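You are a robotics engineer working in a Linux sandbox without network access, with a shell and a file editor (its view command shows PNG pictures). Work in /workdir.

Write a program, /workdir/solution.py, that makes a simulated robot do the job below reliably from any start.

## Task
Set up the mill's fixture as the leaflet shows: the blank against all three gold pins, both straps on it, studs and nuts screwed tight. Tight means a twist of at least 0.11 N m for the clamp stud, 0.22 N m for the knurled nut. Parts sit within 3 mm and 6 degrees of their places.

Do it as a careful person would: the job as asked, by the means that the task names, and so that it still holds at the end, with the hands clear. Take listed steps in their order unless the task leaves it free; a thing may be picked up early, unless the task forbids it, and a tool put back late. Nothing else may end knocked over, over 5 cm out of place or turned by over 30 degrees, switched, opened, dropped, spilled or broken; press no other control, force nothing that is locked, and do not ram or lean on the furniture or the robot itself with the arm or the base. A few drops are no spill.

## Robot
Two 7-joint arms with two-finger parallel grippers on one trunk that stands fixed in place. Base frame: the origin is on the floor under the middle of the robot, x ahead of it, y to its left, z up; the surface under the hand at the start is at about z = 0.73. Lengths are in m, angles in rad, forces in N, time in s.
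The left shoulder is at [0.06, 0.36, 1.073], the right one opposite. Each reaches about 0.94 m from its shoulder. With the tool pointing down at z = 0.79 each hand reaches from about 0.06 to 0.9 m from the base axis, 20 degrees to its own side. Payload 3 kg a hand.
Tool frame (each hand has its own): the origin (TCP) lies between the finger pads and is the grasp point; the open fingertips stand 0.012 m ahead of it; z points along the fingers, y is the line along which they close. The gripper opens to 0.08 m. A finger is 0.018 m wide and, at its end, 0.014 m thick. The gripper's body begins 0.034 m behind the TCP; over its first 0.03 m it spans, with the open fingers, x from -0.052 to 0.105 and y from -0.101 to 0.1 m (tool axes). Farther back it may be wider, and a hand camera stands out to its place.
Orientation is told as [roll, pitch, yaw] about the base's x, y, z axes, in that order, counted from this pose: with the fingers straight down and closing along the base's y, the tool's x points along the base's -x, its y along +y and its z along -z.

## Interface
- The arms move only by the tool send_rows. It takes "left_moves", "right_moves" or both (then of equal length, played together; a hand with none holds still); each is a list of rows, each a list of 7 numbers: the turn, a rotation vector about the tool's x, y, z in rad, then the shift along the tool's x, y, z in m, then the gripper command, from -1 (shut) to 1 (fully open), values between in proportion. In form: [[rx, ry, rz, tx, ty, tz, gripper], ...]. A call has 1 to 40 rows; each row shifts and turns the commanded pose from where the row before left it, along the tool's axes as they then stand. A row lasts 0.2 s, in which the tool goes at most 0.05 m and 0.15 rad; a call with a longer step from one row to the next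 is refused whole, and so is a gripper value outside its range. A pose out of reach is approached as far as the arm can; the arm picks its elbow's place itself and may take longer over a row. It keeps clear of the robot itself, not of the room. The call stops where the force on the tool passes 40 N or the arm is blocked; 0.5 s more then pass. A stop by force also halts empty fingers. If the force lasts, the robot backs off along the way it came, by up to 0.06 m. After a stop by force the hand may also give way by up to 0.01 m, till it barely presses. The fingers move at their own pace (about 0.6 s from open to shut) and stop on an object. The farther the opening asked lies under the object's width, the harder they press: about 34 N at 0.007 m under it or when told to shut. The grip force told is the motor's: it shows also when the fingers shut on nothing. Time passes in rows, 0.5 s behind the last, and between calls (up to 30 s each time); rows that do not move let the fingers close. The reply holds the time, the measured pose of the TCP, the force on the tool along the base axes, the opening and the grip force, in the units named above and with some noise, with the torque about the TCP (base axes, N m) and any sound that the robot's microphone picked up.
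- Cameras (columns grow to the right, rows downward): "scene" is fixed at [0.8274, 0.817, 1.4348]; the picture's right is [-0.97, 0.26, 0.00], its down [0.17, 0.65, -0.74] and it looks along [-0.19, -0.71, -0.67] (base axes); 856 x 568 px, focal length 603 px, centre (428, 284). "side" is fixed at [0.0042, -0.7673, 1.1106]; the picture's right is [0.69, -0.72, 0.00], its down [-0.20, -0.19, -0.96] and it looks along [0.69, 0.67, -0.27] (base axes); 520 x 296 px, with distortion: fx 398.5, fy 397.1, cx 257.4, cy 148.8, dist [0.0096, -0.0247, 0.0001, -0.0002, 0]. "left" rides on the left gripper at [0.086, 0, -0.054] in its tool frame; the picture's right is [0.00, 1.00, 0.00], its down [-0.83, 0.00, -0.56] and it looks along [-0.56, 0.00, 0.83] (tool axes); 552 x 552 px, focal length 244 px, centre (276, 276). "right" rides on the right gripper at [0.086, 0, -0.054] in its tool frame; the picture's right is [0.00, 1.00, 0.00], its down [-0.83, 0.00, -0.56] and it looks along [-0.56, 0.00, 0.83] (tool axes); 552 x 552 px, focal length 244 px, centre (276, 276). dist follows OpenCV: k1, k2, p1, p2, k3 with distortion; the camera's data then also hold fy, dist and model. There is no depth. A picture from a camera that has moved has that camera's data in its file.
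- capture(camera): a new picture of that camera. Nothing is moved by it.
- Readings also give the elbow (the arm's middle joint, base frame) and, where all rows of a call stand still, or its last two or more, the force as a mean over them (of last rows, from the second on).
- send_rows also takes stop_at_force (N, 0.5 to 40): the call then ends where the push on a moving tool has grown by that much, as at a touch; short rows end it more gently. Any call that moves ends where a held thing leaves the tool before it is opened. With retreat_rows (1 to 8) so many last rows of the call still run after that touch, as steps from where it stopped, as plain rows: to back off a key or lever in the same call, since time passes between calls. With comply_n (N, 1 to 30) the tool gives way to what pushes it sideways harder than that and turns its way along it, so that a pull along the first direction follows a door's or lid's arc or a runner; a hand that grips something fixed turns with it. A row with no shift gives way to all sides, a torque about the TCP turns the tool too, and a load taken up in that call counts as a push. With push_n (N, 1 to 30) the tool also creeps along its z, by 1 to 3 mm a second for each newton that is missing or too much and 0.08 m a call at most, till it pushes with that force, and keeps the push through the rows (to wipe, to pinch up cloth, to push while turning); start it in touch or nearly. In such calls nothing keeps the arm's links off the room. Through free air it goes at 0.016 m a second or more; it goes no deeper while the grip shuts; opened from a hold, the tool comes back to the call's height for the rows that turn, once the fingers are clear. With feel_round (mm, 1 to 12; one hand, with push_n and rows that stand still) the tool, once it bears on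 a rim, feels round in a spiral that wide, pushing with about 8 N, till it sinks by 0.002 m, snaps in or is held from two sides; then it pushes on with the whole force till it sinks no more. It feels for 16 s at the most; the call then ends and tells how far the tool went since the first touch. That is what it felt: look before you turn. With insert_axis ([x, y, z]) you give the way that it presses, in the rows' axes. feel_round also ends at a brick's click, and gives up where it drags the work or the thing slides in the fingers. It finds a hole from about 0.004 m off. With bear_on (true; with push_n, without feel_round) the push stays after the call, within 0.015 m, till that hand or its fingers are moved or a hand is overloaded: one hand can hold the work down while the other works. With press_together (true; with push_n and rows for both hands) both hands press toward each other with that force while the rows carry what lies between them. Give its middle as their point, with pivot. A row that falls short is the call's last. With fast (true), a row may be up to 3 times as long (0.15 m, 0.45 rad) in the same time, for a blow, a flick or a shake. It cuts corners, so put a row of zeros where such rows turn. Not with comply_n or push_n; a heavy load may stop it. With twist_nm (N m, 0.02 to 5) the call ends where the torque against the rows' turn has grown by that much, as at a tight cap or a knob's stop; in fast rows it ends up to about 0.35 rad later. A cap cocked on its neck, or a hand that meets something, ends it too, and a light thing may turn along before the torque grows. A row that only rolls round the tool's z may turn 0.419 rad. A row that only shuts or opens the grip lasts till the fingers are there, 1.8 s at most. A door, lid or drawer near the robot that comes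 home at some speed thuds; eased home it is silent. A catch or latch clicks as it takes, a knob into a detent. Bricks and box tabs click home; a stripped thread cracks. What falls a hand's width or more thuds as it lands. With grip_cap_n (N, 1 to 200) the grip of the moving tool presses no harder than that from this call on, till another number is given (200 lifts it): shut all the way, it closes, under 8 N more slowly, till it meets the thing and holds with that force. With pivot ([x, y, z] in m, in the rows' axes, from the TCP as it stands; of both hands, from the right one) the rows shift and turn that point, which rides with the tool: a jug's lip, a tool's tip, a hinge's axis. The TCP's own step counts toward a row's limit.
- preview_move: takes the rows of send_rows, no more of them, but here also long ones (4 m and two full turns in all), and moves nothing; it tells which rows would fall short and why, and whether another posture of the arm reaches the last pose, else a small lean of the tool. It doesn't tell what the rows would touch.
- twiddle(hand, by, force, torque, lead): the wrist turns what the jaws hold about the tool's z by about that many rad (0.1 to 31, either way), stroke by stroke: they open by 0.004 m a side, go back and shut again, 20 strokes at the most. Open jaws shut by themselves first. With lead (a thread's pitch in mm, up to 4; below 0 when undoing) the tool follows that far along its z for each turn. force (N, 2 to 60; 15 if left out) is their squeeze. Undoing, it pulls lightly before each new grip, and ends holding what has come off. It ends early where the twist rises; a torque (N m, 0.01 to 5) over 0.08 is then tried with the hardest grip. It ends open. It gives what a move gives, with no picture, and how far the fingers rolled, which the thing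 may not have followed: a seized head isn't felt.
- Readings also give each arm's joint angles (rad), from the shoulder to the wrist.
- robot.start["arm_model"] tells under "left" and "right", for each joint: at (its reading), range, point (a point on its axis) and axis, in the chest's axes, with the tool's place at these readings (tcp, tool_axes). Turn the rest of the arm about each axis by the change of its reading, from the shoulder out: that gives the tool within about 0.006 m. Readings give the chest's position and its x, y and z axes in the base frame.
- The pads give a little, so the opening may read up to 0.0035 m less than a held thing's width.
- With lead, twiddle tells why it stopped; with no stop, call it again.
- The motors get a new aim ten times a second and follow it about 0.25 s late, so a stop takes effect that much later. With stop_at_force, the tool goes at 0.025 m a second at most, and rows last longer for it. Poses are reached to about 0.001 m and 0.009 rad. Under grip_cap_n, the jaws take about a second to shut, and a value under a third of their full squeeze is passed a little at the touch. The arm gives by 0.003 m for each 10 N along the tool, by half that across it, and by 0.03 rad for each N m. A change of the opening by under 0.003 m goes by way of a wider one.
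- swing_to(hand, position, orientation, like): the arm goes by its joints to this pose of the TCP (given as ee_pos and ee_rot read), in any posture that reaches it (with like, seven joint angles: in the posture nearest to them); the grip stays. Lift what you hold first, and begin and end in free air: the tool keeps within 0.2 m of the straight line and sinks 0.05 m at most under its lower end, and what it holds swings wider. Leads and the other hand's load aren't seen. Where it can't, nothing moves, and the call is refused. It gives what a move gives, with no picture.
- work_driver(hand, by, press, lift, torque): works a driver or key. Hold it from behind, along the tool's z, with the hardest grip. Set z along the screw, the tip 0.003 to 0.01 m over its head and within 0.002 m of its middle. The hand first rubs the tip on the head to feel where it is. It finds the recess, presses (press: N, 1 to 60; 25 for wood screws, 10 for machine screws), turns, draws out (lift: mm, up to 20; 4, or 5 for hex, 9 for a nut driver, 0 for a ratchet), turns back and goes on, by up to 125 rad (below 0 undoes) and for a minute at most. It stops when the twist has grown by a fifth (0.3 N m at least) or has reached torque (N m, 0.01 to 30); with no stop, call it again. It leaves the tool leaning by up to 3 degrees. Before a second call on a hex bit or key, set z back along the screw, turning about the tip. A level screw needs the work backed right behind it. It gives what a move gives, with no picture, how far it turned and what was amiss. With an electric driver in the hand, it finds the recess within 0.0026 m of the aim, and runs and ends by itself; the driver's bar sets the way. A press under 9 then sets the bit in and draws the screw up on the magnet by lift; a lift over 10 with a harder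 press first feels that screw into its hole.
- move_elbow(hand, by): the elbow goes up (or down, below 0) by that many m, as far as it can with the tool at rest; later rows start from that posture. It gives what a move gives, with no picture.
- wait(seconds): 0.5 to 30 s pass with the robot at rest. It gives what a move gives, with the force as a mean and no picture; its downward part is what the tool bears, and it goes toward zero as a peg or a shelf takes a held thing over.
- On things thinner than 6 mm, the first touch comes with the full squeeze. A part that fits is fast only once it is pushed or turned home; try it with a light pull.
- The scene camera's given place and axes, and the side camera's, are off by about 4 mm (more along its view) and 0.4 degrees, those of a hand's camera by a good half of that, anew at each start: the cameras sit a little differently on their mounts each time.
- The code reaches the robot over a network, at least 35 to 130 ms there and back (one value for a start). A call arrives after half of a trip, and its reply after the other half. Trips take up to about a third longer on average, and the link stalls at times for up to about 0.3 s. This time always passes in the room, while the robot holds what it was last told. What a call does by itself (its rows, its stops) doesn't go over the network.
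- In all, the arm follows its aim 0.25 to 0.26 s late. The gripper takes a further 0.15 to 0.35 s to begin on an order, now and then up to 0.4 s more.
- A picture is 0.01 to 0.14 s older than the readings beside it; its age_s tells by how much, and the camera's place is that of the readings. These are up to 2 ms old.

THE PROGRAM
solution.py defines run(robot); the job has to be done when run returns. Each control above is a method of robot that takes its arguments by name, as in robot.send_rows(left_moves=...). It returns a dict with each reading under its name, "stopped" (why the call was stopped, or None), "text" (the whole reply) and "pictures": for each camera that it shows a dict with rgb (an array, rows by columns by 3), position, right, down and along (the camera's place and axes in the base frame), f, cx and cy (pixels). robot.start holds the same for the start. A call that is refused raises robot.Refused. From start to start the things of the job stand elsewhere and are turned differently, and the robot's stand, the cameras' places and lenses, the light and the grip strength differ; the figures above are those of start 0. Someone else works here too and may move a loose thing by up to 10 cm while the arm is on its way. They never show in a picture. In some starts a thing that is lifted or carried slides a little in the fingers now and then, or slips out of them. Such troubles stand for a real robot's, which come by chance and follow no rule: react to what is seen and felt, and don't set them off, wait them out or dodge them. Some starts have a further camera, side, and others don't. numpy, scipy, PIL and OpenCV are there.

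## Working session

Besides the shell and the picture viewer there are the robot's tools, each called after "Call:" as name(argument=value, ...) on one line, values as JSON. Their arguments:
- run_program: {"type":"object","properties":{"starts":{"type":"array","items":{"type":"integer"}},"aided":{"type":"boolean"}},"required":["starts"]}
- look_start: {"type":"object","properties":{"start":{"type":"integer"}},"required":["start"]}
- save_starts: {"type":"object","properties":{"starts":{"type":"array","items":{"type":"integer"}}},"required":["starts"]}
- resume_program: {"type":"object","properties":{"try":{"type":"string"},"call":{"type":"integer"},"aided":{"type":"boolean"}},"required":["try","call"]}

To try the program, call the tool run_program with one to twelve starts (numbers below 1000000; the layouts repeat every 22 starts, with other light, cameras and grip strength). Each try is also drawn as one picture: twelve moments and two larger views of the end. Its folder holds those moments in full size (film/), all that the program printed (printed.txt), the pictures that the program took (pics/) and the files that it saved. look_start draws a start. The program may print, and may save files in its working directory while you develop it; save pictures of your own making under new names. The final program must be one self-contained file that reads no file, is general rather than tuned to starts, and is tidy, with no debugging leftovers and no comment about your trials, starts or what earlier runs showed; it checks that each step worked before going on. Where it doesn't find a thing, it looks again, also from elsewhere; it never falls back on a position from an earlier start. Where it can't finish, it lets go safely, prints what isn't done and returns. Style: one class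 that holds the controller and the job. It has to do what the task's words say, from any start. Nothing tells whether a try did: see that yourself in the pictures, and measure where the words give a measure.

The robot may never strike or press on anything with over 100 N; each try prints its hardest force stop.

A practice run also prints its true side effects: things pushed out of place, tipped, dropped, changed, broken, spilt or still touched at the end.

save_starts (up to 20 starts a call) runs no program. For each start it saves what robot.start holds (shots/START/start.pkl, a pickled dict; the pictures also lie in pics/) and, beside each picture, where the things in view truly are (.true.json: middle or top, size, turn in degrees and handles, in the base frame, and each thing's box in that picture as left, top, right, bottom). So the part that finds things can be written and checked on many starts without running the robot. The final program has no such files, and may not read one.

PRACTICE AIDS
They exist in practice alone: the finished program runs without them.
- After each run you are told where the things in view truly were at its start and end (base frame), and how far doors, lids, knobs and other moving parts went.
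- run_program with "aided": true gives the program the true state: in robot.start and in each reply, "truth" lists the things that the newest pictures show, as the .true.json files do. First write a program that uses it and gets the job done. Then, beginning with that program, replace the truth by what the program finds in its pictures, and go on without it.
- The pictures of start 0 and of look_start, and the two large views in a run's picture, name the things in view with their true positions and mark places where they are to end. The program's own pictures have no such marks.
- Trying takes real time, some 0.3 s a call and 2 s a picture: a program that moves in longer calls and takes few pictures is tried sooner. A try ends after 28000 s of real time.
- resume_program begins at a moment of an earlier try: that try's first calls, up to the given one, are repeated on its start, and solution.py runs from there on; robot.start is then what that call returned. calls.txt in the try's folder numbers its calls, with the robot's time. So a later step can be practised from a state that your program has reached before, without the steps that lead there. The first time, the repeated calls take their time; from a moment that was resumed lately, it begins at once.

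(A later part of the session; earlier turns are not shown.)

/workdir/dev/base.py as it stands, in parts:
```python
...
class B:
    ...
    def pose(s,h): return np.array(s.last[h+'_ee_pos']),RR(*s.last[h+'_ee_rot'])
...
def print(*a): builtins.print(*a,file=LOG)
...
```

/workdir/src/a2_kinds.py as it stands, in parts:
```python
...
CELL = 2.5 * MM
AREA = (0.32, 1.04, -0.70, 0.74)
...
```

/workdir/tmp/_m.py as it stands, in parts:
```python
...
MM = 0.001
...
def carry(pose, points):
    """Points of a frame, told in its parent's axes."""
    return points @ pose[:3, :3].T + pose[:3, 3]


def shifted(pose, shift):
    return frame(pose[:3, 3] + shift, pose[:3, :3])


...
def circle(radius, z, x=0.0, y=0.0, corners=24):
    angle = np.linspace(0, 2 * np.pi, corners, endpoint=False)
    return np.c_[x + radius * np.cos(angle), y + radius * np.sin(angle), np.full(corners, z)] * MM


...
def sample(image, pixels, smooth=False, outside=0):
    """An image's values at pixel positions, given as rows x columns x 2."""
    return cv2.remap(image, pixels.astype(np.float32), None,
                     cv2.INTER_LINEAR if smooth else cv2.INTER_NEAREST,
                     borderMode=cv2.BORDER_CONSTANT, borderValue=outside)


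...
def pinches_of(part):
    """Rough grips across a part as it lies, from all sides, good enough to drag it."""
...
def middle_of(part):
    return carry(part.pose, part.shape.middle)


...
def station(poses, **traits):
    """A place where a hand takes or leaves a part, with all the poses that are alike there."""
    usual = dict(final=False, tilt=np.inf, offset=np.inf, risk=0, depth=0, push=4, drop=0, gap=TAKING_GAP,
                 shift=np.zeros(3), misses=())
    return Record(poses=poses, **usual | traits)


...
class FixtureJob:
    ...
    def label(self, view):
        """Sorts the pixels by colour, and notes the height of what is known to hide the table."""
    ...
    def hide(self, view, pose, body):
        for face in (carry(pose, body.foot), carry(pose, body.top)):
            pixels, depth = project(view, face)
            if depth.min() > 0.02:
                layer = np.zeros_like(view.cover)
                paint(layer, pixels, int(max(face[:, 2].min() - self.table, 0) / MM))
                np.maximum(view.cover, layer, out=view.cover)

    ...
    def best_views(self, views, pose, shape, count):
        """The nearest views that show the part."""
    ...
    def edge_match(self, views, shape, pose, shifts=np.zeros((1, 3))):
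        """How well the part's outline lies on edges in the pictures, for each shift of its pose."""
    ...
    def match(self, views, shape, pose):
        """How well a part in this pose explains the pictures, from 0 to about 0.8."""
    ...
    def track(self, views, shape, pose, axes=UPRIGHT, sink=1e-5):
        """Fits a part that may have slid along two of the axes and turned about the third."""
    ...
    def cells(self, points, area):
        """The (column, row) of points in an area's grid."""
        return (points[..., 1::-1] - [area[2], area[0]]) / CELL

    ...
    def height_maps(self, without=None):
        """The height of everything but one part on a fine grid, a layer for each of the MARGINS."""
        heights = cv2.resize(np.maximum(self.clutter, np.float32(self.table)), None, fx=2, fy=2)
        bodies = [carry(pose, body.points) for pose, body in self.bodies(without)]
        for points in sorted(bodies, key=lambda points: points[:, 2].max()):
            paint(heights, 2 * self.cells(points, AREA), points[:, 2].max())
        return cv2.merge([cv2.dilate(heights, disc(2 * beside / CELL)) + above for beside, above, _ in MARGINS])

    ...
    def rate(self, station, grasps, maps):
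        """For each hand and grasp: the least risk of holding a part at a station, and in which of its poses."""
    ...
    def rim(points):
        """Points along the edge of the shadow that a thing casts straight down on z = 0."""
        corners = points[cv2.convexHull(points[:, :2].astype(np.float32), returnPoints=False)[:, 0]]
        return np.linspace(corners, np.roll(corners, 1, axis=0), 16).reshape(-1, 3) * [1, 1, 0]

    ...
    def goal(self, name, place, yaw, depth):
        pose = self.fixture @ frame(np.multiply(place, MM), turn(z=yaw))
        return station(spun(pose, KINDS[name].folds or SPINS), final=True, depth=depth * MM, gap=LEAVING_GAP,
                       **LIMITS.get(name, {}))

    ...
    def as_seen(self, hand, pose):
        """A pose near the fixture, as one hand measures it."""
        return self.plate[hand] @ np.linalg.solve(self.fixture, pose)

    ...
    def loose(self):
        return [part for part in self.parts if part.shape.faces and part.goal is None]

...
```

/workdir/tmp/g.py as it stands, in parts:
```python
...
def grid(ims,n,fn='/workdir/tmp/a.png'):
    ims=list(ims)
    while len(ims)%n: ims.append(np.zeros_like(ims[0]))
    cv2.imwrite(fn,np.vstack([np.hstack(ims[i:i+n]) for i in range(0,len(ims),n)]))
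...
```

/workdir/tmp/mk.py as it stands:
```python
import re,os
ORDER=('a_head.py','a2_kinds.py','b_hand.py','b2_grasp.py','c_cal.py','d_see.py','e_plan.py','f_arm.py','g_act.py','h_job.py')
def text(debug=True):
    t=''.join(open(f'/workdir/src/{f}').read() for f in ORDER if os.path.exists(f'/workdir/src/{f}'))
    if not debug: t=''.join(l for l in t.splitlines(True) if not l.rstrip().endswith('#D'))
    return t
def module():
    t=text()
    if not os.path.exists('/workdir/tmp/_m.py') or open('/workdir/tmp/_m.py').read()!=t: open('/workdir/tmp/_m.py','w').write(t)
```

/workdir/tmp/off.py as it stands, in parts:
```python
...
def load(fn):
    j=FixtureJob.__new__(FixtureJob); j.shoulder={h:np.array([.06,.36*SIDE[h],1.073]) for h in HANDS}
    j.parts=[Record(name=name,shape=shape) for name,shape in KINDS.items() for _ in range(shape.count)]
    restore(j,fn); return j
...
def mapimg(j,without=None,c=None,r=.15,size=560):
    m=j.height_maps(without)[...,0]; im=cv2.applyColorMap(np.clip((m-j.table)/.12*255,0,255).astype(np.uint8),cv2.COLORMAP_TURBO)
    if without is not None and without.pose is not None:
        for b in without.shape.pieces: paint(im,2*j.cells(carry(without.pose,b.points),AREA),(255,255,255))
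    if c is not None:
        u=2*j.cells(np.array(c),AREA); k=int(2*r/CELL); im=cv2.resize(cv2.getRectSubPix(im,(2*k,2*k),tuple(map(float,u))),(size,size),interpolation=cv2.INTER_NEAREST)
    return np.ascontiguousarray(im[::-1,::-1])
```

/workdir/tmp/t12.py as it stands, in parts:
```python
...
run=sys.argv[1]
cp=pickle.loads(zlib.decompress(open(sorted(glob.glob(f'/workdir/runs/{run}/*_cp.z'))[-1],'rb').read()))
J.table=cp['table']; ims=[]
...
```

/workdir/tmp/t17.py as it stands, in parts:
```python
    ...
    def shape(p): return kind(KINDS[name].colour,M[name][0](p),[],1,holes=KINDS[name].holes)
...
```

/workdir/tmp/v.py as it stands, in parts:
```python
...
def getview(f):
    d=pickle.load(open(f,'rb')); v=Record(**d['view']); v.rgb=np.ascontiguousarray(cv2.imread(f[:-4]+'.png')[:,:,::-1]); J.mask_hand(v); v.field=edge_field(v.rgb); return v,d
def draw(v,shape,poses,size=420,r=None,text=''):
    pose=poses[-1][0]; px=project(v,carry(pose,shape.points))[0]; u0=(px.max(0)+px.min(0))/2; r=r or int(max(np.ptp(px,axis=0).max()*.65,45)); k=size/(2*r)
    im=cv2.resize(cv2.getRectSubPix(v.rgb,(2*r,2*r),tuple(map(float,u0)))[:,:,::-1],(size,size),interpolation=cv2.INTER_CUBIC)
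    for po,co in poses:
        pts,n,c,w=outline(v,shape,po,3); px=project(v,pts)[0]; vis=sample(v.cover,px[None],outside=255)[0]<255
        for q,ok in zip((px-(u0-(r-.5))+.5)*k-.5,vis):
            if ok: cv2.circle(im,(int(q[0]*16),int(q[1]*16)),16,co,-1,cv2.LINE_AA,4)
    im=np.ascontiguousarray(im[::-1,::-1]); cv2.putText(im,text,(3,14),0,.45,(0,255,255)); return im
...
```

```bash
cd /workdir; ls runs/021_start1 | grep -E "strap|txt" | head -40; cat tmp/v.py; W=190 tmp/L 021_start0 "MOVE strap" | grep -v -E "creep|stroke" | grep -E "strap|RESEAT|touch|felt|TROUBLE|MOVE" | head -70
```

```text
0347_hover_strap.pkl
0347_hover_strap.png
0353_held_strap.pkl
0353_held_strap.png
0360_placed_strap.pkl
0360_placed_strap.png
0362_hover_strap.pkl
0362_hover_strap.png
0368_held_strap.pkl
0368_held_strap.png
0374_placed_strap.pkl
0374_placed_strap.png
0410_placed_strap.pkl
0410_placed_strap.png
0435_placed_strap.pkl
0435_placed_strap.png
0493_placed_strap.pkl
0493_placed_strap.png
0555_placed_strap.pkl
0555_placed_strap.png
calls.txt
log.txt
printed.txt
"""v.py file.pkl ... : overlays prior (red) and fitted (green) outlines"""
import sys,pickle,cv2,numpy as np; sys.path.insert(0,'/workdir/tmp')
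import mk; mk.module()
from _m import *
import g
J=FixtureJob.__new__(FixtureJob)
def getview(f):
    d=pickle.load(open(f,'rb')); v=Record(**d['view']); v.rgb=np.ascontiguousarray(cv2.imread(f[:-4]+'.png')[:,:,::-1]); J.mask_hand(v); v.field=edge_field(v.rgb); return v,d
def draw(v,shape,poses,size=420,r=None,text=''):
    pose=poses[-1][0]; px=project(v,carry(pose,shape.points))[0]; u0=(px.max(0)+px.min(0))/2; r=r or int(max(np.ptp(px,axis=0).max()*.65,45)); k=size/(2*r)
    im=cv2.resize(cv2.getRectSubPix(v.rgb,(2*r,2*r),tuple(map(float,u0)))[:,:,::-1],(size,size),interpolation=cv2.INTER_CUBIC)
    for po,co in poses:
        pts,n,c,w=outline(v,shape,po,3); px=project(v,pts)[0]; vis=sample(v.cover,px[None],outside=255)[0]<255
        for q,ok in zip((px-(u0-(r-.5))+.5)*k-.5,vis):
            if ok: cv2.circle(im,(int(q[0]*16),int(q[1]*16)),16,co,-1,cv2.LINE_AA,4)
    im=np.ascontiguousarray(im[::-1,::-1]); cv2.putText(im,text,(3,14),0,.45,(0,255,255)); return im
if __name__=='__main__':
    ims=[]; n=len(sys.argv)-1; size=420 if n<=8 else 300
    for f in sys.argv[1:]:
        f=f[:-4]+'.pkl'; v,d=getview(f); t=f.split('start')[-1][:-4]
        if 'pose' in d: ims.append(draw(v,KINDS[d['name_']],[(d['prior'],(0,0,255)),(d['pose'],(0,255,0))],size,text=t))
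        else:
            im=cv2.resize(v.rgb[::-1,::-1,::-1],(size,size),interpolation=cv2.INTER_AREA); cv2.putText(im,t,(3,14),0,.45,(0,255,255)); ims.append(im)
    g.grid(ims,min(n,4 if n<=8 else 6))
418 898.4 MOVE strap right final risk 0.60 grasp 0.38 30 [ 0. 0. 17.] tilts [0. 0.] from [ 568.73 -321. 730.34] to [715. -62.97 832.34] shift [0. 0. 0.]
421 907.9 hover strap score 0.73 moved [ 0.53 0.21 -0. ] 0.62
427 918.5 held strap edges 0.44 0.61 shift [ 1.37 -0.06 -0.43] turn 0.43 w 30.00
430 921.6 touch 30.88 [0.29 0.45] [1.2, -0.5, -2.4]
431 921.6 .. send_rows {'push_n': 8, 'feel_round': 3, 'insert_axis': [0.009999833334166666, 0.0019998986675669296, 0.9999480005173311]} | the right tool went since the first touch: [-0.0017,
431 936.4 felt -0.00 [-1.41 -4.35] [0.6, -0.2, -1.4]
434 940.3 placed strap 1 edges [0.6] off [-0.68 -0.39 -0. ] -2.85
434 940.3 MOVE strap right final risk 1.81 grasp 1.12 30 [-5.25 0. 17.59] tilts [30. 30.] from [ 614.28 -469.51 730.34] to [715.18 123.02 832.34] shift [0. 0. 0.]
436 945.0 hover strap score 0.80 moved [ 0.29 0.18 -0. ] 0.47
442 958.5 held strap edges 0.55 0.59 shift [-0.17 0.06 -0.46] turn 0.71 w 29.90
445 962.9 touch 0.05 [-1.74 -1.14] [0.8, -0.7, -2.2]
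448 966.8 placed strap 1 edges [0.78] off [-1.1 -1.08 -0. ] -0.20
448 966.8 MOVE washer right final risk 1.75 grasp 0.35 26 [ 0. 0. 13.] tilts [0. 0.] from [ 785.2 -261.98 742.34] to [715. -62.97 846.34] shift [0. 0. 0.]
459 987.1 touch 15.97 [0.71 1. ] [-0.9, 0.4, -0.4]
460 987.1 .. send_rows {'push_n': 8, 'feel_round': 3, 'insert_axis': [-0.005999964000064801, 0.0009999818333903407, 0.9999815000630417]} | the right tool went since the first touch: [-0.0004
460 990.7 felt -0.33 [0.31 0.9 ] [-1.3, -1.3, 1.4]
464 995.4 MOVE washer right final risk 0.49 grasp 0.28 26 [-1.22 0. 9.39] tilts [10. 10.] from [ 779.87 -192.77 750.34] to [715.18 123.02 846.34] shift [0. 0. 0.]
475 1012.0 touch 17.17 [ 0.83 -0.35] [0.6, 0.1, -0.7]
476 1012.0 .. send_rows {'push_n': 8, 'feel_round': 3, 'insert_axis': [0.1741081375935959, -0.004923612179414075, 0.9847142298488408]} | the right tool went since the first touch: [-0.0014, 
476 1017.1 felt 2.87 [-0.67 0.25] [-0.4, 0.8, 0.7]
486 1033.2 placed strap 3 edges [0.58] off [-0.67 -1.65 0. ] -2.81
486 1033.2 placed strap 3 edges [0.65] off [-0.63 -0.67 -0. ] -0.04
486 1033.2 MOVE nut right final risk 0.71 grasp 0.03 34 [ 0. 0. 17.] tilts [0. 0.] from [ 848.15 -305.36 730.34] to [715. -62.97 851.34] shift [0. 0. 0.]
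498 1059.1 touch 11.07 [0.62 0.44] [0.3, -0.5, -0.8]
546 1178.0 placed strap 3 edges [0.42] off [-0.59 -1.87 0. ] -2.72
546 1178.0 placed strap 3 edges [0.66] off [-0.59 -0.57 -0. ] -0.05
546 1178.0 MOVE nut right relay risk 1.43 grasp 0.03 34 [ 0. 0. 17.] tilts [0. 0.] from [ 716.82 -359.24 730.34] to [ 557.5 -160. 730.34] shift [0. 0. 0.]
557 1198.7 touch -0.69 [-1. -0.69] [0.9, -0.9, -0.6]
565 1213.7 placed strap 3 edges [0.42] off [-0.6 -1.8 -0. ] -2.78
565 1213.7 placed strap 3 edges [0.65] off [-0.63 -0.6 -0. ] -0.08
565 1213.7 MOVE nut left final risk 0.03 grasp 0.03 34 [ 0. 0. 17.] tilts [0. 0.] from [ 557.5 -160. 730.34] to [715.18 123.02 851.34] shift [0. 0. 0.]
578 1244.9 touch 8.47 [ 0.45 -0.46] [0.0, -0.3, -0.9]
625 1359.3 placed strap 3 edges [0.5] off [-0.69 -3.8 0. ] -2.97
631 1373.3 placed strap 3 edges [0.51] off [-0.65 -4.13 -0. ] -3.16
631 1373.3 RESEAT strap True
634 1383.8 hover strap score 0.32 moved [ 0.37 0.27 -0. ] 0.63
646 1403.5 placed strap 3 edges [0.49] off [-0.78 -3.97 -0. ] -2.72
646 1403.5 RESEAT strap True
648 1410.0 hover strap score 0.33 moved [ 0.45 0.28 -0. ] 0.56
660 1429.3 placed strap 3 edges [0.38] off [-0.62 -2.44 -0. ] -2.53
660 1429.3 RESEAT strap True
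662 1435.8 hover strap score 0.33 moved [ 0.27 -1.42 -0. ] 1.47
674 1455.8 placed strap 3 edges [0.36] off [-0.78 -2.17 -0. ] -2.08
674 1455.8 RESEAT strap True
676 1462.0 hover strap score 0.31 moved [ 0.44 -1.82 -0. ] 1.92
682 1472.1 TROUBLE a strap does not stay in its place
```

```bash
cd /workdir/tmp; export OMP_NUM_THREADS=1 OPENBLAS_NUM_THREADS=1; cat off.py | head -50; cat ../dev/dbg.py | head -80; ls ../runs/021_start1 | grep -E "^0(40|41|55)"; python v.py /workdir/runs/021_start1/0360_placed_strap.pkl /workdir/runs/021_start1/0410_placed_strap.pkl /workdir/runs/021_start1/0555_placed_strap.pkl /workdir/runs/021_start0/0434_placed_strap.pkl
```

```text
import sys,pickle,cv2,numpy as np,zlib,glob,time; sys.path.insert(0,'/workdir/tmp')
import mk; mk.module()
from _m import *
def load(fn):
    j=FixtureJob.__new__(FixtureJob); j.shoulder={h:np.array([.06,.36*SIDE[h],1.073]) for h in HANDS}
    j.parts=[Record(name=name,shape=shape) for name,shape in KINDS.items() for _ in range(shape.count)]
    restore(j,fn); return j
def tilt(T): return np.degrees(np.arccos(-T[2,2]))
def show(pl):
    return None if pl is None else f"{pl.part.name}{'' if pl.goal.final else '>RELAY'}:{pl.hand[0]} {pl.risk:.1f}/{pl.grasp.risk:.1f} w{pl.grasp.width} t{tilt(pl.source@pl.grasp.pose):.0f}/{tilt(pl.target@pl.grasp.pose):.0f}"
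def mapimg(j,without=None,c=None,r=.15,size=560):
    m=j.height_maps(without)[...,0]; im=cv2.applyColorMap(np.clip((m-j.table)/.12*255,0,255).astype(np.uint8),cv2.COLORMAP_TURBO)
    if without is not None and without.pose is not None:
        for b in without.shape.pieces: paint(im,2*j.cells(carry(without.pose,b.points),AREA),(255,255,255))
    if c is not None:
        u=2*j.cells(np.array(c),AREA); k=int(2*r/CELL); im=cv2.resize(cv2.getRectSubPix(im,(2*k,2*k),tuple(map(float,u))),(size,size),interpolation=cv2.INTER_NEAREST)
    return np.ascontiguousarray(im[::-1,::-1])
import numpy as np, cv2, os, time, pickle
_S={'f':None,'job':None,'n':0}
np.set_printoptions(suppress=True,precision=2,linewidth=200)
def log(*a):
    j=_S['job']
    if j is None: return
    if _S['f'] is None: _S['f']=open('log.txt','w',buffering=1); _S['t0']=time.time()
    print('%4d %6.1f %5.0f %4.0f'%(_S['n'],j.state['clock'],time.time()-_S['t0'],time.process_time()),*[('%.2f'%x if isinstance(x,(float,np.floating)) else x) for x in a],file=_S['f'])
class Counted:
    def __init__(s,r): s.r=r; s.start=r.start; s.Refused=r.Refused
    def __getattr__(s,k):
        f=getattr(s.r,k)
        def g(**kw):
            _S['n']+=1; r=f(**kw)
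            if r.get('stopped') or 'ound' in r.get('text','') and k!='capture':
                log('   ..',k,{a:b for a,b in kw.items() if 'moves' not in a},'|',' '.join(l for l in r['text'].split('\n') if not l.startswith(('left_','right_','chest','clock','left joints','right joints')))[:500])
            return r
        return g
def attach(j):
    _S['job']=j; j.robot=Counted(j.robot)
def keep(name,**k):
    pickle.dump(k,open('%04d_%s.pkl'%(_S['n'],name),'wb'))
def keep_view(name,v,**k):
    cv2.imwrite('%04d_%s.png'%(_S['n'],name),v.rgb[:,:,::-1])
    keep(name,view={a:b for a,b in vars(v).items() if a not in('rgb','cover','labels','field')},**k)
FIELDS=('aim','doubt','opening','mount','plate','gains','table','fixture','active','bench','covered','clutter')
def checkpoint(j,name='cp'):
    import zlib
    d={k:getattr(j,k) for k in FIELDS}; d['parts']=[{k:v for k,v in vars(p).items() if k!='shape'} for p in j.parts]
    open('%04d_%s.z'%(_S['n'],name),'wb').write(zlib.compress(pickle.dumps(d)))
def restore(j,fn):
    import zlib
    d=pickle.loads(zlib.decompress(open(fn,'rb').read()))
    for p,q in zip(j.parts,d.pop('parts')): vars(p).update(q|{'misses':q['misses'] if isinstance(q.get('misses'),list) else []})
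    vars(j).update(d); _S['n']=int(os.path.basename(fn)[:4])
def describe(p):
    if p.pose is None: return [None]
    return [(p.pose[:3,:3]@p.shape.middle+p.pose[:3,3])*1000,'tilt %.0f'%np.degrees(np.arccos(np.clip(p.pose[2,2],-1,1)))]
def brief(j,h,tag=''):
    s=j.state; log(tag,'pos',np.array(s[h+'_ee_pos'])*1000,'q7 %.2f'%s[h+'_joint angles'][6],'F',s[h+'_ft_force'],'T',s[h+'_wrist_torque'],'w %.1f'%(s[h+'_width']*1000),'grip',s[h+'_finger_force'],s['stopped'])
def resumed(j):
    import zlib
    if j.state['clock']>1:
        def far(fn):
            d=pickle.loads(zlib.decompress(open(fn,'rb').read()))
            return sum(np.abs(d['aim'][h]-j.tool(h)).sum() for h in ('left','right'))
        fn=min(open('/workdir/dev/resume.txt').read().split(),key=far)
        restore(j,fn); j.get_bearings=lambda:None; log('resumed',fn)
0404_cp.z
0404_placed_washer.pkl
0404_placed_washer.png
0406_survey.pkl
0406_survey.png
0408_survey.pkl
0408_survey.png
0410_placed_blank.pkl
0410_placed_blank.png
0410_placed_strap.pkl
0410_placed_strap.png
0410_survey.pkl
0410_survey.png
0412_survey.pkl
0412_survey.png
0414_survey.pkl
0414_survey.png
0416_survey.pkl
0416_survey.png
0418_hover_nut.pkl
0418_hover_nut.png
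0551_survey.pkl
0551_survey.png
0553_survey.pkl
0553_survey.png
0555_placed_blank.pkl
0555_placed_blank.png
0555_placed_strap.pkl
0555_placed_strap.png
0555_survey.pkl
0555_survey.png
```

View /workdir/tmp/a.png

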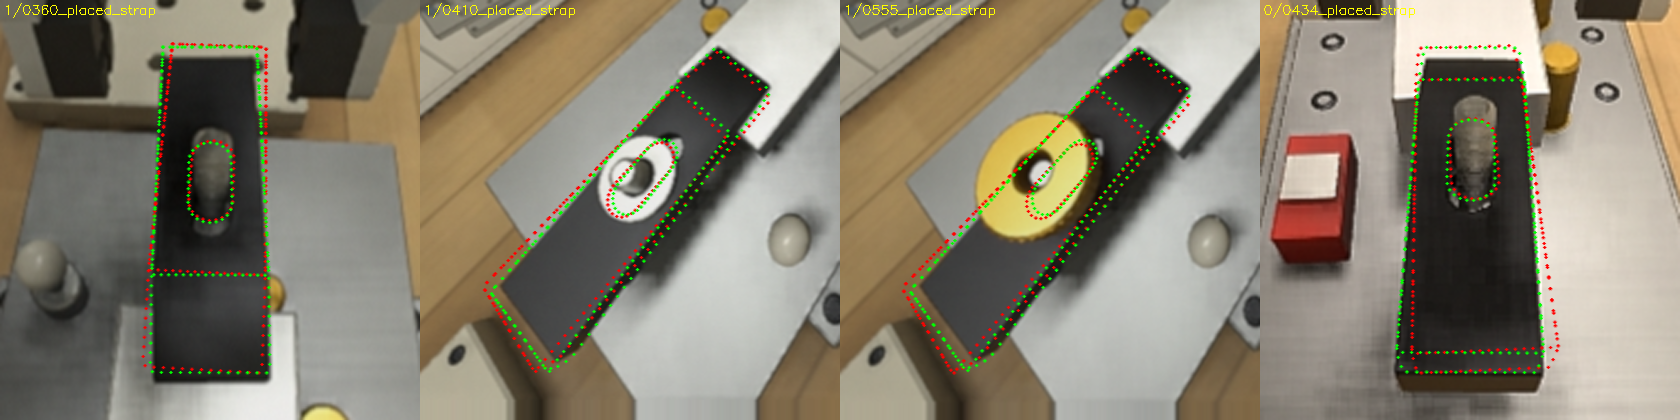

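```bash
cd /workdir/tmp; export OMP_NUM_THREADS=1 OPENBLAS_NUM_THREADS=1; cat > t30.py <<'E'
from off import *
import v as V
def views(run,ns,j):
    out=[]
    for n in ns:
        f=glob.glob(f'/workdir/runs/{run}/{n:04d}_*.pkl')[0]; v,d=V.getview(f); j.label(v); out.append(v)
    return out
for run,cp,sets in (('021_start1',404,[[360],[406,408,410],[551,553,555]]),('021_start0',None,[[434],[482,484,486],[621,623,625]])):
    j=load(sorted(glob.glob(f'/workdir/runs/{run}/*_cp.z'))[-1])
    for ns in sets:
        vs=views(run,ns,j)
        for p in j.parts:
            if p.name=='strap':
                if len(ns)==1 and abs(p.goal.poses[0][1,3]-{360:-.027,434:-.063}[ns[0]])>.01: continue
                place=j.as_seen(vs[0].hand,p.goal.poses[0]); sh=p.shape
                near=j.track(vs,sh,place)
                sc=[j.edge_match(vs,sh,shifted(near,[0,(place-near)[1,3]+d*MM,0]))[0] for d in range(-7,8)]
                print(run,ns,(near-place)[:2,3]*1000,np.round(np.array(sc)*100).astype(int))
E
python t30.py
```

```text
021_start1 [360] [-0.47 -0.71] [50 55 56 62 59 52 51 48 46 47 46 46 48 47 45]
021_start1 [406, 408, 410] [-0.02 -0.46] [47 49 49 51 55 58 64 64 61 57 56 53 51 49 46]
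021_start1 [406, 408, 410] [-0.46 -1.55] [51 55 59 63 59 55 51 49 49 46 44 42 42 42 42]
021_start1 [551, 553, 555] [ 0.03 -0.1 ] [38 37 37 37 40 43 48 49 46 42 41 41 40 38 37]
021_start1 [551, 553, 555] [-0.26 -1.88] [39 42 47 49 47 44 41 38 36 34 33 30 29 30 30]
021_start0 [434] [-0.68 -0.39] [55 62 71 71 59 56 60 60 56 54 51 51 52 53 53]
021_start0 [482, 484, 486] [-0.67 -1.65] [57 62 66 64 59 58 57 54 50 48 46 45 43 41 40]
021_start0 [482, 484, 486] [-0.63 -0.67] [45 46 50 52 56 62 65 63 58 54 54 51 48 45 43]
021_start0 [621, 623, 625] [-0.69 -3.8 ] [40 45 48 50 46 44 41 39 38 35 33 31 28 27 26]
021_start0 [621, 623, 625] [-0.2  -0.63] [38 41 41 43 45 50 50 47 43 41 39 38 37 36 37]
```

```bash
cd /workdir; W=230 tmp/L 021_start18 "MOVE post" | grep -v -E "creep|stroke" | head -60; echo; W=230 tmp/L 021_start7 "MOVE button" | head -50
```

```text
313 660.3 MOVE post left final risk 0.35 grasp 0.22 20 [ 1.22 0. 33.64] tilts [10. 10.] from [431.15 513.55 730.75] to [615.16 -47.04 778.75] shift [0. 0. 0.]
315 666.5 hover post score 0.81 moved [-0.84 -0.72 -0. ] 1.11
317 669.8 down [1.44 0.37 0.31] [0.3, -0.4, -0.2]
318 671.0 gripped 19.50 20 [0.3, -0.8, 0.2] 30.80
319 672.8 lifted 19.50 [-0.3, -0.4, -0.4]
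320 672.8 .. send_rows {} | heard: thud, thud, thud stopped in row 17 (left hand): the held thing left the tool; the commanded pose is now the measured one
320 676.7 LOST post
328 693.1 search post []
328 693.1 inspect post [531.99 203.64 760.75] 0.04 -> 0 None strays []
334 706.5 search post []
334 706.5 inspect post [531.99 203.64 760.75] 0.16 -> 0 None strays []
359 751.3 search post [0.39, 0.37]
365 765.0 search post [0.32, 0.28]
365 765.0 inspect post [ 939.43 -492.84 740.55] 0.04 -> 0.32 [ 937.88 -496.88 740.54] tilt 90 strays []
390 808.5 search post [0.37]
397 827.4 search post [0.33]
397 827.4 inspect post [ 934.48 -533.29 740.53] 0.04 -> 0.33 [ 933.43 -525.33 740.55] tilt 90 strays []
397 827.4 TROUBLE a post cannot be found

173 380.9 MOVE button left final risk 0.64 grasp 0.38 18 [ 0. 0. 29.5] tilts [0. 0.] from [500.96 542.49 730.18] to [678.59 178.03 778.18] shift [0. 0. 0.]
175 391.4 hover button score 0.85 moved [-0.6 0.84 -0. ] 1.03
177 394.5 down [-0.66 -0.33 1.72] [0.6, 0.0, -0.1]
178 395.5 gripped 16.20 18 [-0.2, -0.2, 0.5] 35.40
179 397.2 lifted 16.20 [0.6, -0.4, -1.5]
181 402.4 held button edges 0.50 0.64 shift [0.34 0.03 0.32] turn 0.44 w 16.20
184 405.8 touch 0.35 [-0.13 0.36] [-1.2, 2.8, 1.6]
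187 409.7 placed button 1 edges [0.89 0.78 0.04] off [ 0.28 0.13 -0.24] 0.00
187 409.7 MOVE button left final risk 0.52 grasp 0.38 18 [ 0. 0. 29.5] tilts [0. 0.] from [777.17 347.66 730.18] to [664.55 82.43 778.18] shift [0. 0. 0.]
189 418.6 hover button score 0.84 moved [ 1.03 2.18 -0. ] 2.41
191 421.7 down [ 0.8 -1.04 -0.18] [-0.1, 0.4, -0.2]
192 422.7 gripped 17.00 18 [0.0, 0.1, 0.2] 34.70
193 424.4 lifted 17.00 [-0.1, -0.5, -0.7]
195 430.4 held button edges 0.67 0.70 shift [-0.34 -0.02 -0.03] turn 0.31 w 17.00
198 433.9 touch 0.98 [-0.25 -1.95] [1.8, -1.7, -0.3]
201 437.8 placed button 1 edges [0.9 0.83 0.1 ] off [ 0.23 -0.11 -0.37] -0.00
201 437.8 DRAG button None
201 437.8 TROUBLE no grip takes a button to its place
203 449.1 swung left [-0.41 -0.54 0.01 2.66 0.01 1.02 -0.4 ]
```

```bash
cd /workdir; ls runs/021_start18 | grep -v -E "^[0-9]{4}_"; ls runs/021_start18/film 2>/dev/null; cat runs/021_start18/printed.txt | cut -c1-300; grep -n -E "^ *(319|320|321) " runs/021_start18/log.txt | cut -c1-330; sed -n '318,323p' runs/021_start18/calls.txt | cut -c1-200; grep -l "left the tool" runs/*/log.txt
```

```text
calls.txt
film
film.png
log.txt
pics
printed.txt
solution.py
00_0s.png
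01_26s.png
02_61s.png
03_89s.png
04_149s.png
05_189s.png
06_263s.png
07_335s.png
08_424s.png
09_525s.png
10_724s.png
11_833s.png
Not finished: a post cannot be found. Still loose: blank, strap, strap, block, nut, nut, post, post, ball, washer, washer.
237: 319  672.8   721   44 lifted 19.50 [-0.3, -0.4, -0.4]
238: 320  672.8   725   44    .. send_rows {} | heard: thud, thud, thud stopped in row 17 (left hand): the held thing left the tool; the commanded pose is now the measured one
239: 320  676.7   725   44   travel left [615.05 -49.96 849.2 ] level 0.919 29 err [-81.55 252.26  69.8 ] [-6.52 -2.85 85.12] [ 0.1   0.13  0.23  2.32 -0.1   0.79 -0.32]
240: 320  676.7   725   44 LOST post
318 671.0 s send_rows
319 672.8 s send_rows
320 676.7 s send_rows
321 677.9 s send_rows
322 680.7 s send_rows
323 685.7 s send_rows
runs/016_start18/log.txt
runs/019_start18/log.txt
runs/021_start18/log.txt
runs/021_start6/log.txt
```

```bash
cd /workdir; grep -h -A1 "left the tool" runs/016_start18/log.txt runs/019_start18/log.txt runs/021_start6/log.txt | cut -c1-260; grep -h SLID runs/02*/log.txt runs/019*/log.txt | cut -c1-200; python - <<'E'
import cv2
a=[cv2.imread('runs/021_start18/film/'+n) for n in ('09_525s.png','10_724s.png')]
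print(a[0].shape)
cv2.imwrite('tmp/a.png',cv2.hconcat(a))
E
```

```text
 156  361.8   498   21    .. send_rows {} | heard: thud stopped in row 9 (left hand): the held thing left the tool; the commanded pose is now the measured one
 156  364.1   498   21   travel left [629.6  127.15 844.24] level 0.913 20 err [-131.2   202.45   69.16] [-0.02 -0.42 48.06] [-0.18  0.01  0.24  2.48  0.    0.82  0.02]
--
 370  743.7   923   37    .. send_rows {} | stops so far: 1, the hardest at 40 N stopped in row 7 (right hand): the held thing left the tool; the commanded pose is now the measured one
 370  745.6   923   37   travel right [615.53 174.52 900.1 ] level 0.897 18 err [  67.17 -359.02   -1.4 ] [  0.73  -0.09 -87.54] [ 0.62  0.53 -0.38  1.83  0.27  0.82 -0.59]
--
 429  853.4  1040   40    .. send_rows {} | stops so far: 2, the hardest at 40 N stopped in row 4 (right hand): the held thing left the tool; the commanded pose is now the measured one
 429  854.8  1040   40   travel right [454.62 215.37 774.99] level 0.904 22 err [157.28 -38.27 136.41] [  -0.44    0.38 -137.2 ] [ 1.01  0.95 -0.4   1.08  0.35  1.18  1.65]
--
 587 1224.4  1366   58    .. send_rows {} | heard: thud stopped in row 13 (left hand): the held thing left the tool; the commanded pose is now the measured one
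 587 1227.5  1366   58   travel left [715.18 122.6  904.42] level 0.900 32 err [-124.58 -222.4    -3.32] [  -0.      0.   -236.89] [ 0.8   0.66 -0.1   1.56  0.07  0.93 -0.23]
 347  770.0   831   43 held block edges 0.25 0.83 shift [-5.03  0.01 -1.78] turn 0.08 w 41.50 SLID
 422  872.3   996   45 held strap edges 0.22 0.78 shift [-0.91 -0.06  5.97] turn 0.97 w 29.60 SLID
(400, 640, 3)
```

View /workdir/tmp/a.png

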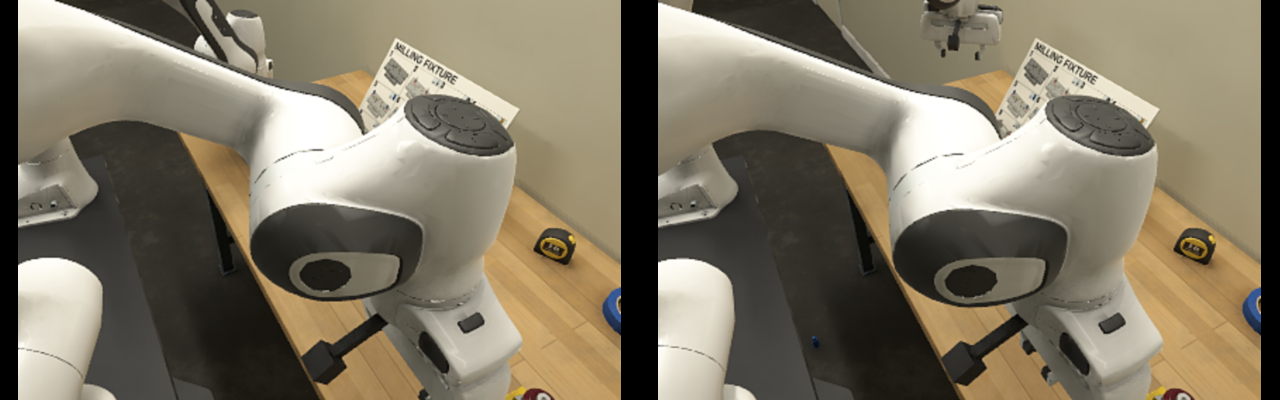

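```bash
cd /workdir/tmp; export OMP_NUM_THREADS=1 OPENBLAS_NUM_THREADS=1; W=200 ./L 021_start7 | grep -E "button" | head -12; cat > t31.py <<'E'
from off import *
j=load(sorted(glob.glob('/workdir/runs/021_start7/*_cp.z'))[-1])
p=[p for p in j.loose() if p.name=='button'][0]
print(middle_of(p)*1000,p.pose[:3,2],p.inspected,p.score)
im=mapimg(j,p,middle_of(p),.12)
fs=sorted(glob.glob('/workdir/runs/021_start7/*_survey.png'))
ims=[im]+[cv2.resize(cv2.imread(f)[::-1,::-1],(560,560)) for f in fs[-3:-1]]
cv2.imwrite('a.png',cv2.hconcat(ims)); print(fs[-3:])
maps, points, pinches = j.height_maps(p), carry(p.pose, p.shape.points), pinches_of(p)
floor = (np.abs(maps[..., 0] - points[:, 2].min()) < 5 * MM) & cv2.resize(j.bench, None, fx=2, fy=2)
room = cv2.distanceTransform(floor, cv2.DIST_L2, 5).clip(0, 25) * CELL / 2
print('static',j.rate(station(p.pose[None]),pinches,maps)[0].min())
for shift in np.vstack([circle(length, 0, corners=16) for length in (25, 45)]):
    path = sample(room, 2 * j.cells(j.rim(points) + np.linspace(0, shift, 8)[:, None], AREA))
    blocked = (path == 0).sum(1)
    if blocked[-1] == 0: print(shift*1000,blocked,j.rate(station(p.pose[None],shift=shift),pinches,maps)[0].min())
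E
python t31.py
```

```text
52 90.2 search button [0.82, 0.72, 0.63]
52 90.2 button [777.17 347.66 743.18] tilt 0 0.82
52 90.2 button [500.96 542.49 743.18] tilt 0 0.72
52 90.2 button [650.81 295.55 738.97] tilt 90 0.63
173 380.9 search button [0.59, 0.46]
173 380.9 inspect button [650.81 295.55 738.97] 0.04 -> 0.59 [682.99 270.18 744.92] tilt 164 strays []
173 380.9 MOVE button left final risk 0.64 grasp 0.38 18 [ 0. 0. 29.5] tilts [0. 0.] from [500.96 542.49 730.18] to [678.59 178.03 778.18] shift [0. 0. 0.]
175 391.4 hover button score 0.85 moved [-0.6 0.84 -0. ] 1.03
181 402.4 held button edges 0.50 0.64 shift [0.34 0.03 0.32] turn 0.44 w 16.20
187 409.7 placed button 1 edges [0.89 0.78 0.04] off [ 0.28 0.13 -0.24] 0.00
187 409.7 MOVE button left final risk 0.52 grasp 0.38 18 [ 0. 0. 29.5] tilts [0. 0.] from [777.17 347.66 730.18] to [664.55 82.43 778.18] shift [0. 0. 0.]
189 418.6 hover button score 0.84 moved [ 1.03 2.18 -0. ] 2.41
[682.99 270.18 744.92] [ 0.27  0.07 -0.96] True 0.5907656611774252
['/workdir/runs/021_start7/0169_survey.png', '/workdir/runs/021_start7/0171_survey.png', '/workdir/runs/021_start7/0173_survey.png']
static inf
[ 9.57 23.1   0.  ] [416 349 277 227 182 130  47   0] inf
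[ 0. 25.  0.] [416 342 268 217 165 104   0   0] inf
[-9.57 23.1   0.  ] [416 349 277 227 182 130  47   0] inf
[31.82 31.82  0.  ] [416 316 239 174  96   0   0   0] inf
[17.22 41.57  0.  ] [416 288 199 105   0   0   0   0] inf
[ 0. 45.  0.] [416 280 186  65   0   0   0   0] inf
[-17.22  41.57   0.  ] [416 288 199 105   0   0   0   0] inf
[-31.82  31.82   0.  ] [416 316 239 174  96   0   0   0] inf
```

View /workdir/tmp/a.png

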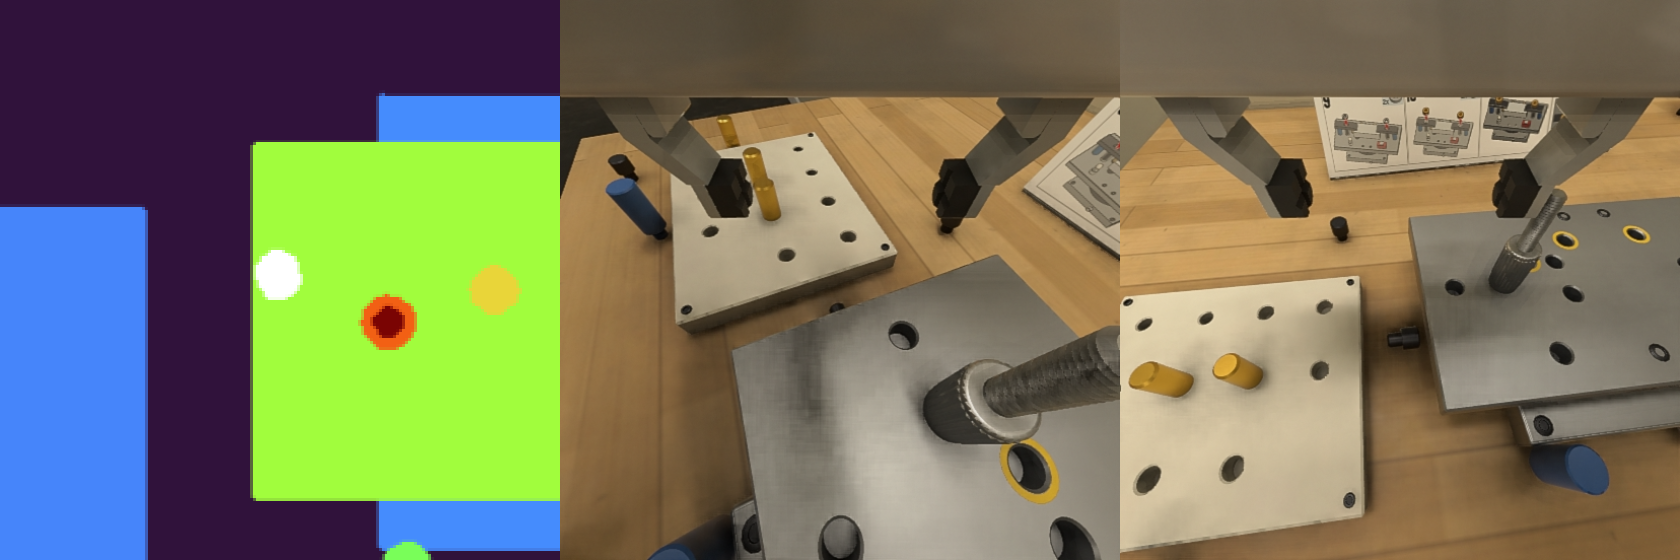

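```bash
cd /workdir/tmp; export OMP_NUM_THREADS=1 OPENBLAS_NUM_THREADS=1; cat > t32.py <<'E'
from off import *
import v as V, g
j=load(sorted(glob.glob('/workdir/runs/021_start7/*_cp.z'))[-1]); j0=load(sorted(glob.glob('/workdir/runs/021_start7/*_cp.z'))[0])
p=[p for p in j.loose() if p.name=='button'][0]; p0=j0.parts[[q is p for q in j.parts].index(True)]
vs=[]
for n in (169,171,173):
    v,d=V.getview(f'/workdir/runs/021_start7/{n:04d}_survey.pkl'); j.label(v); vs.append(v)
    for t in j.parts[:2]: j.hide(v,t.pose,t.shape.pieces[0])
print([[round(j.match([v],p.shape,q.pose),2) for v in vs] for q in (p0,p)],[j.match(j.best_views(vs,q.pose,p.shape,4),p.shape,q.pose) for q in (p0,p)])
g.grid([V.draw(v,p.shape,[(p0.pose,(0,0,255)),(p.pose,(0,255,0))],520,r=90) for v in vs],3)
E
python t32.py
```

```text
[[np.float64(0.08), np.float64(0.5), np.float64(0.75)], [np.float64(0.6), 0.0, np.float64(-0.12)]] [np.float64(0.44333874022157965), np.float64(0.598809675930894)]
```

View /workdir/tmp/a.png

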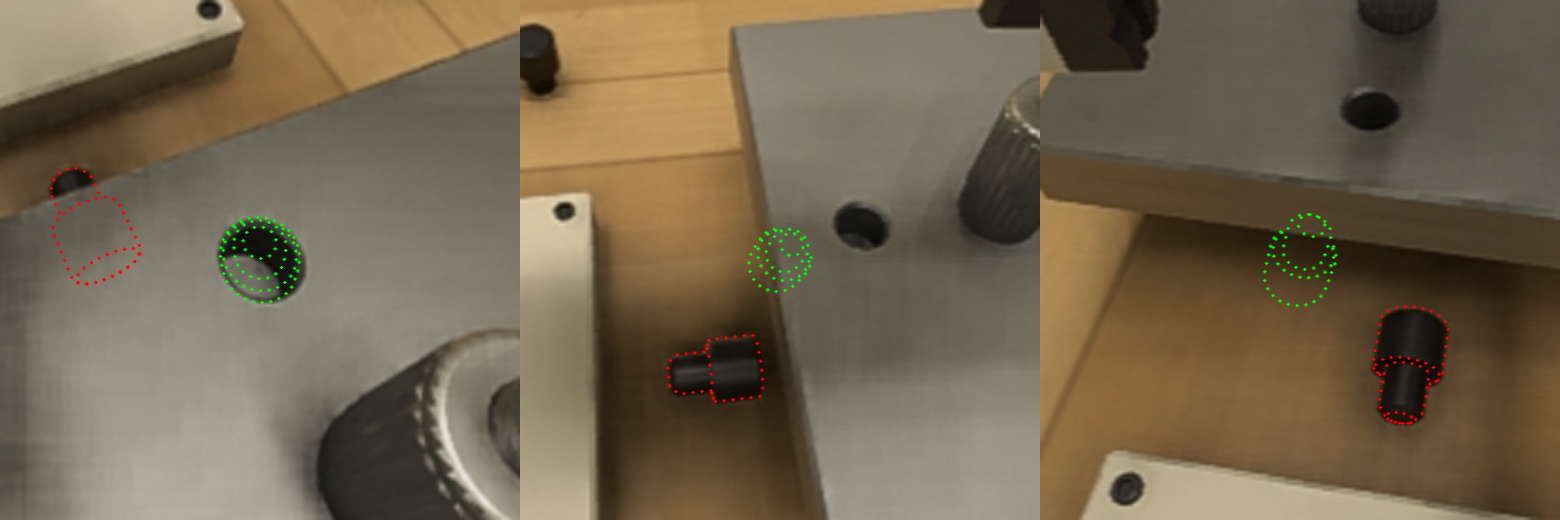

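```bash
cd /workdir; grep -h " inspect " runs/0{16,17,18,19,20,21}_*/log.txt | awk '{for(i=1;i<=NF;i++) if($i=="->") s=$(i+1); if (s<0.6) print}' | cut -c24-170 | head -40; cat tmp/ed.py
```

```text
inspect blank [ 498.74 -305.88  744.17] 0.04 -> 0 None
inspect button [498.4  329.6  760.87] 0.04 -> 0 None
inspect blank [ 529.86 -211.76  744.82] 0.04 -> 0 None strays []
inspect blank [ 529.82 -212.19  744.82] 0.04 -> 0 None strays []
inspect blank [ 530.1  -212.4   744.82] 0.04 -> 0 None strays []
inspect blank [ 529.71 -212.23  744.82] 0.04 -> 0 None strays []
inspect nut [615.69 172.81 868.95] 0.04 -> 0 None strays []
inspect nut [615.69 172.81 868.95] 0.16 -> 0 None strays []
inspect nut [ 473.05 -682.52  747.81] 0.04 -> 0 None strays []
inspect nut [ 502.15 -620.45  748.15] 0.04 -> 0 None strays []
inspect button [783.73 384.13 743.42] 0.04 -> 0 None strays []
inspect button [740.03 384.02 739.47] 0.04 -> 0 None strays []
inspect pin [ 551.9  -234.45  738.14] 0.04 -> 0 None strays []
inspect stud [631.95 451.2  782.75] 0.04 -> 0.52 [632.18 451.11 782.75] tilt 0 strays []
inspect button [440.97 307.94 743.75] 0.04 -> 0 None strays []
inspect post [531.99 203.64 760.75] 0.04 -> 0 None strays []
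inspect post [531.99 203.64 760.75] 0.16 -> 0 None strays []
inspect post [ 939.43 -492.84  740.55] 0.04 -> 0.32 [ 937.88 -496.88  740.54] tilt 90 strays []
inspect post [ 934.48 -533.29  740.53] 0.04 -> 0.33 [ 933.43 -525.33  740.55] tilt 90 strays []
inspect ball [640.56 526.69 739.36] 0.04 -> 0.55 [640.88 526.63 739.39] tilt 90 strays []
inspect ball [ 500.   -147.5   739.39] 0.04 -> 0.50 [ 499.1  -147.69  739.37] tilt 90 strays []
inspect strap [ 553.88 -239.96  737.5 ] 0.04 -> 0 None strays []
inspect nut [ 590.92 -100.2   760.41] 0.04 -> 0 None strays []
inspect button [650.81 295.55 738.97] 0.04 -> 0.59 [682.99 270.18 744.92] tilt 164 strays []
def sub(f,a,b,n=1):
    f=f if f.startswith('/') else '/workdir/src/'+f
    t=open(f).read(); assert t.count(a)==n,(f,a[:60],t.count(a)); open(f,'w').write(t.replace(a,b))
def between(f,a,b,new):
    f=f if f.startswith('/') else '/workdir/src/'+f
    t=open(f).read(); assert t.count(a)==1,(f,a,t.count(a)); i=t.index(a); j=t.index(b,i+1) if b else len(t); open(f,'w').write(t[:i]+new+t[j:])
```

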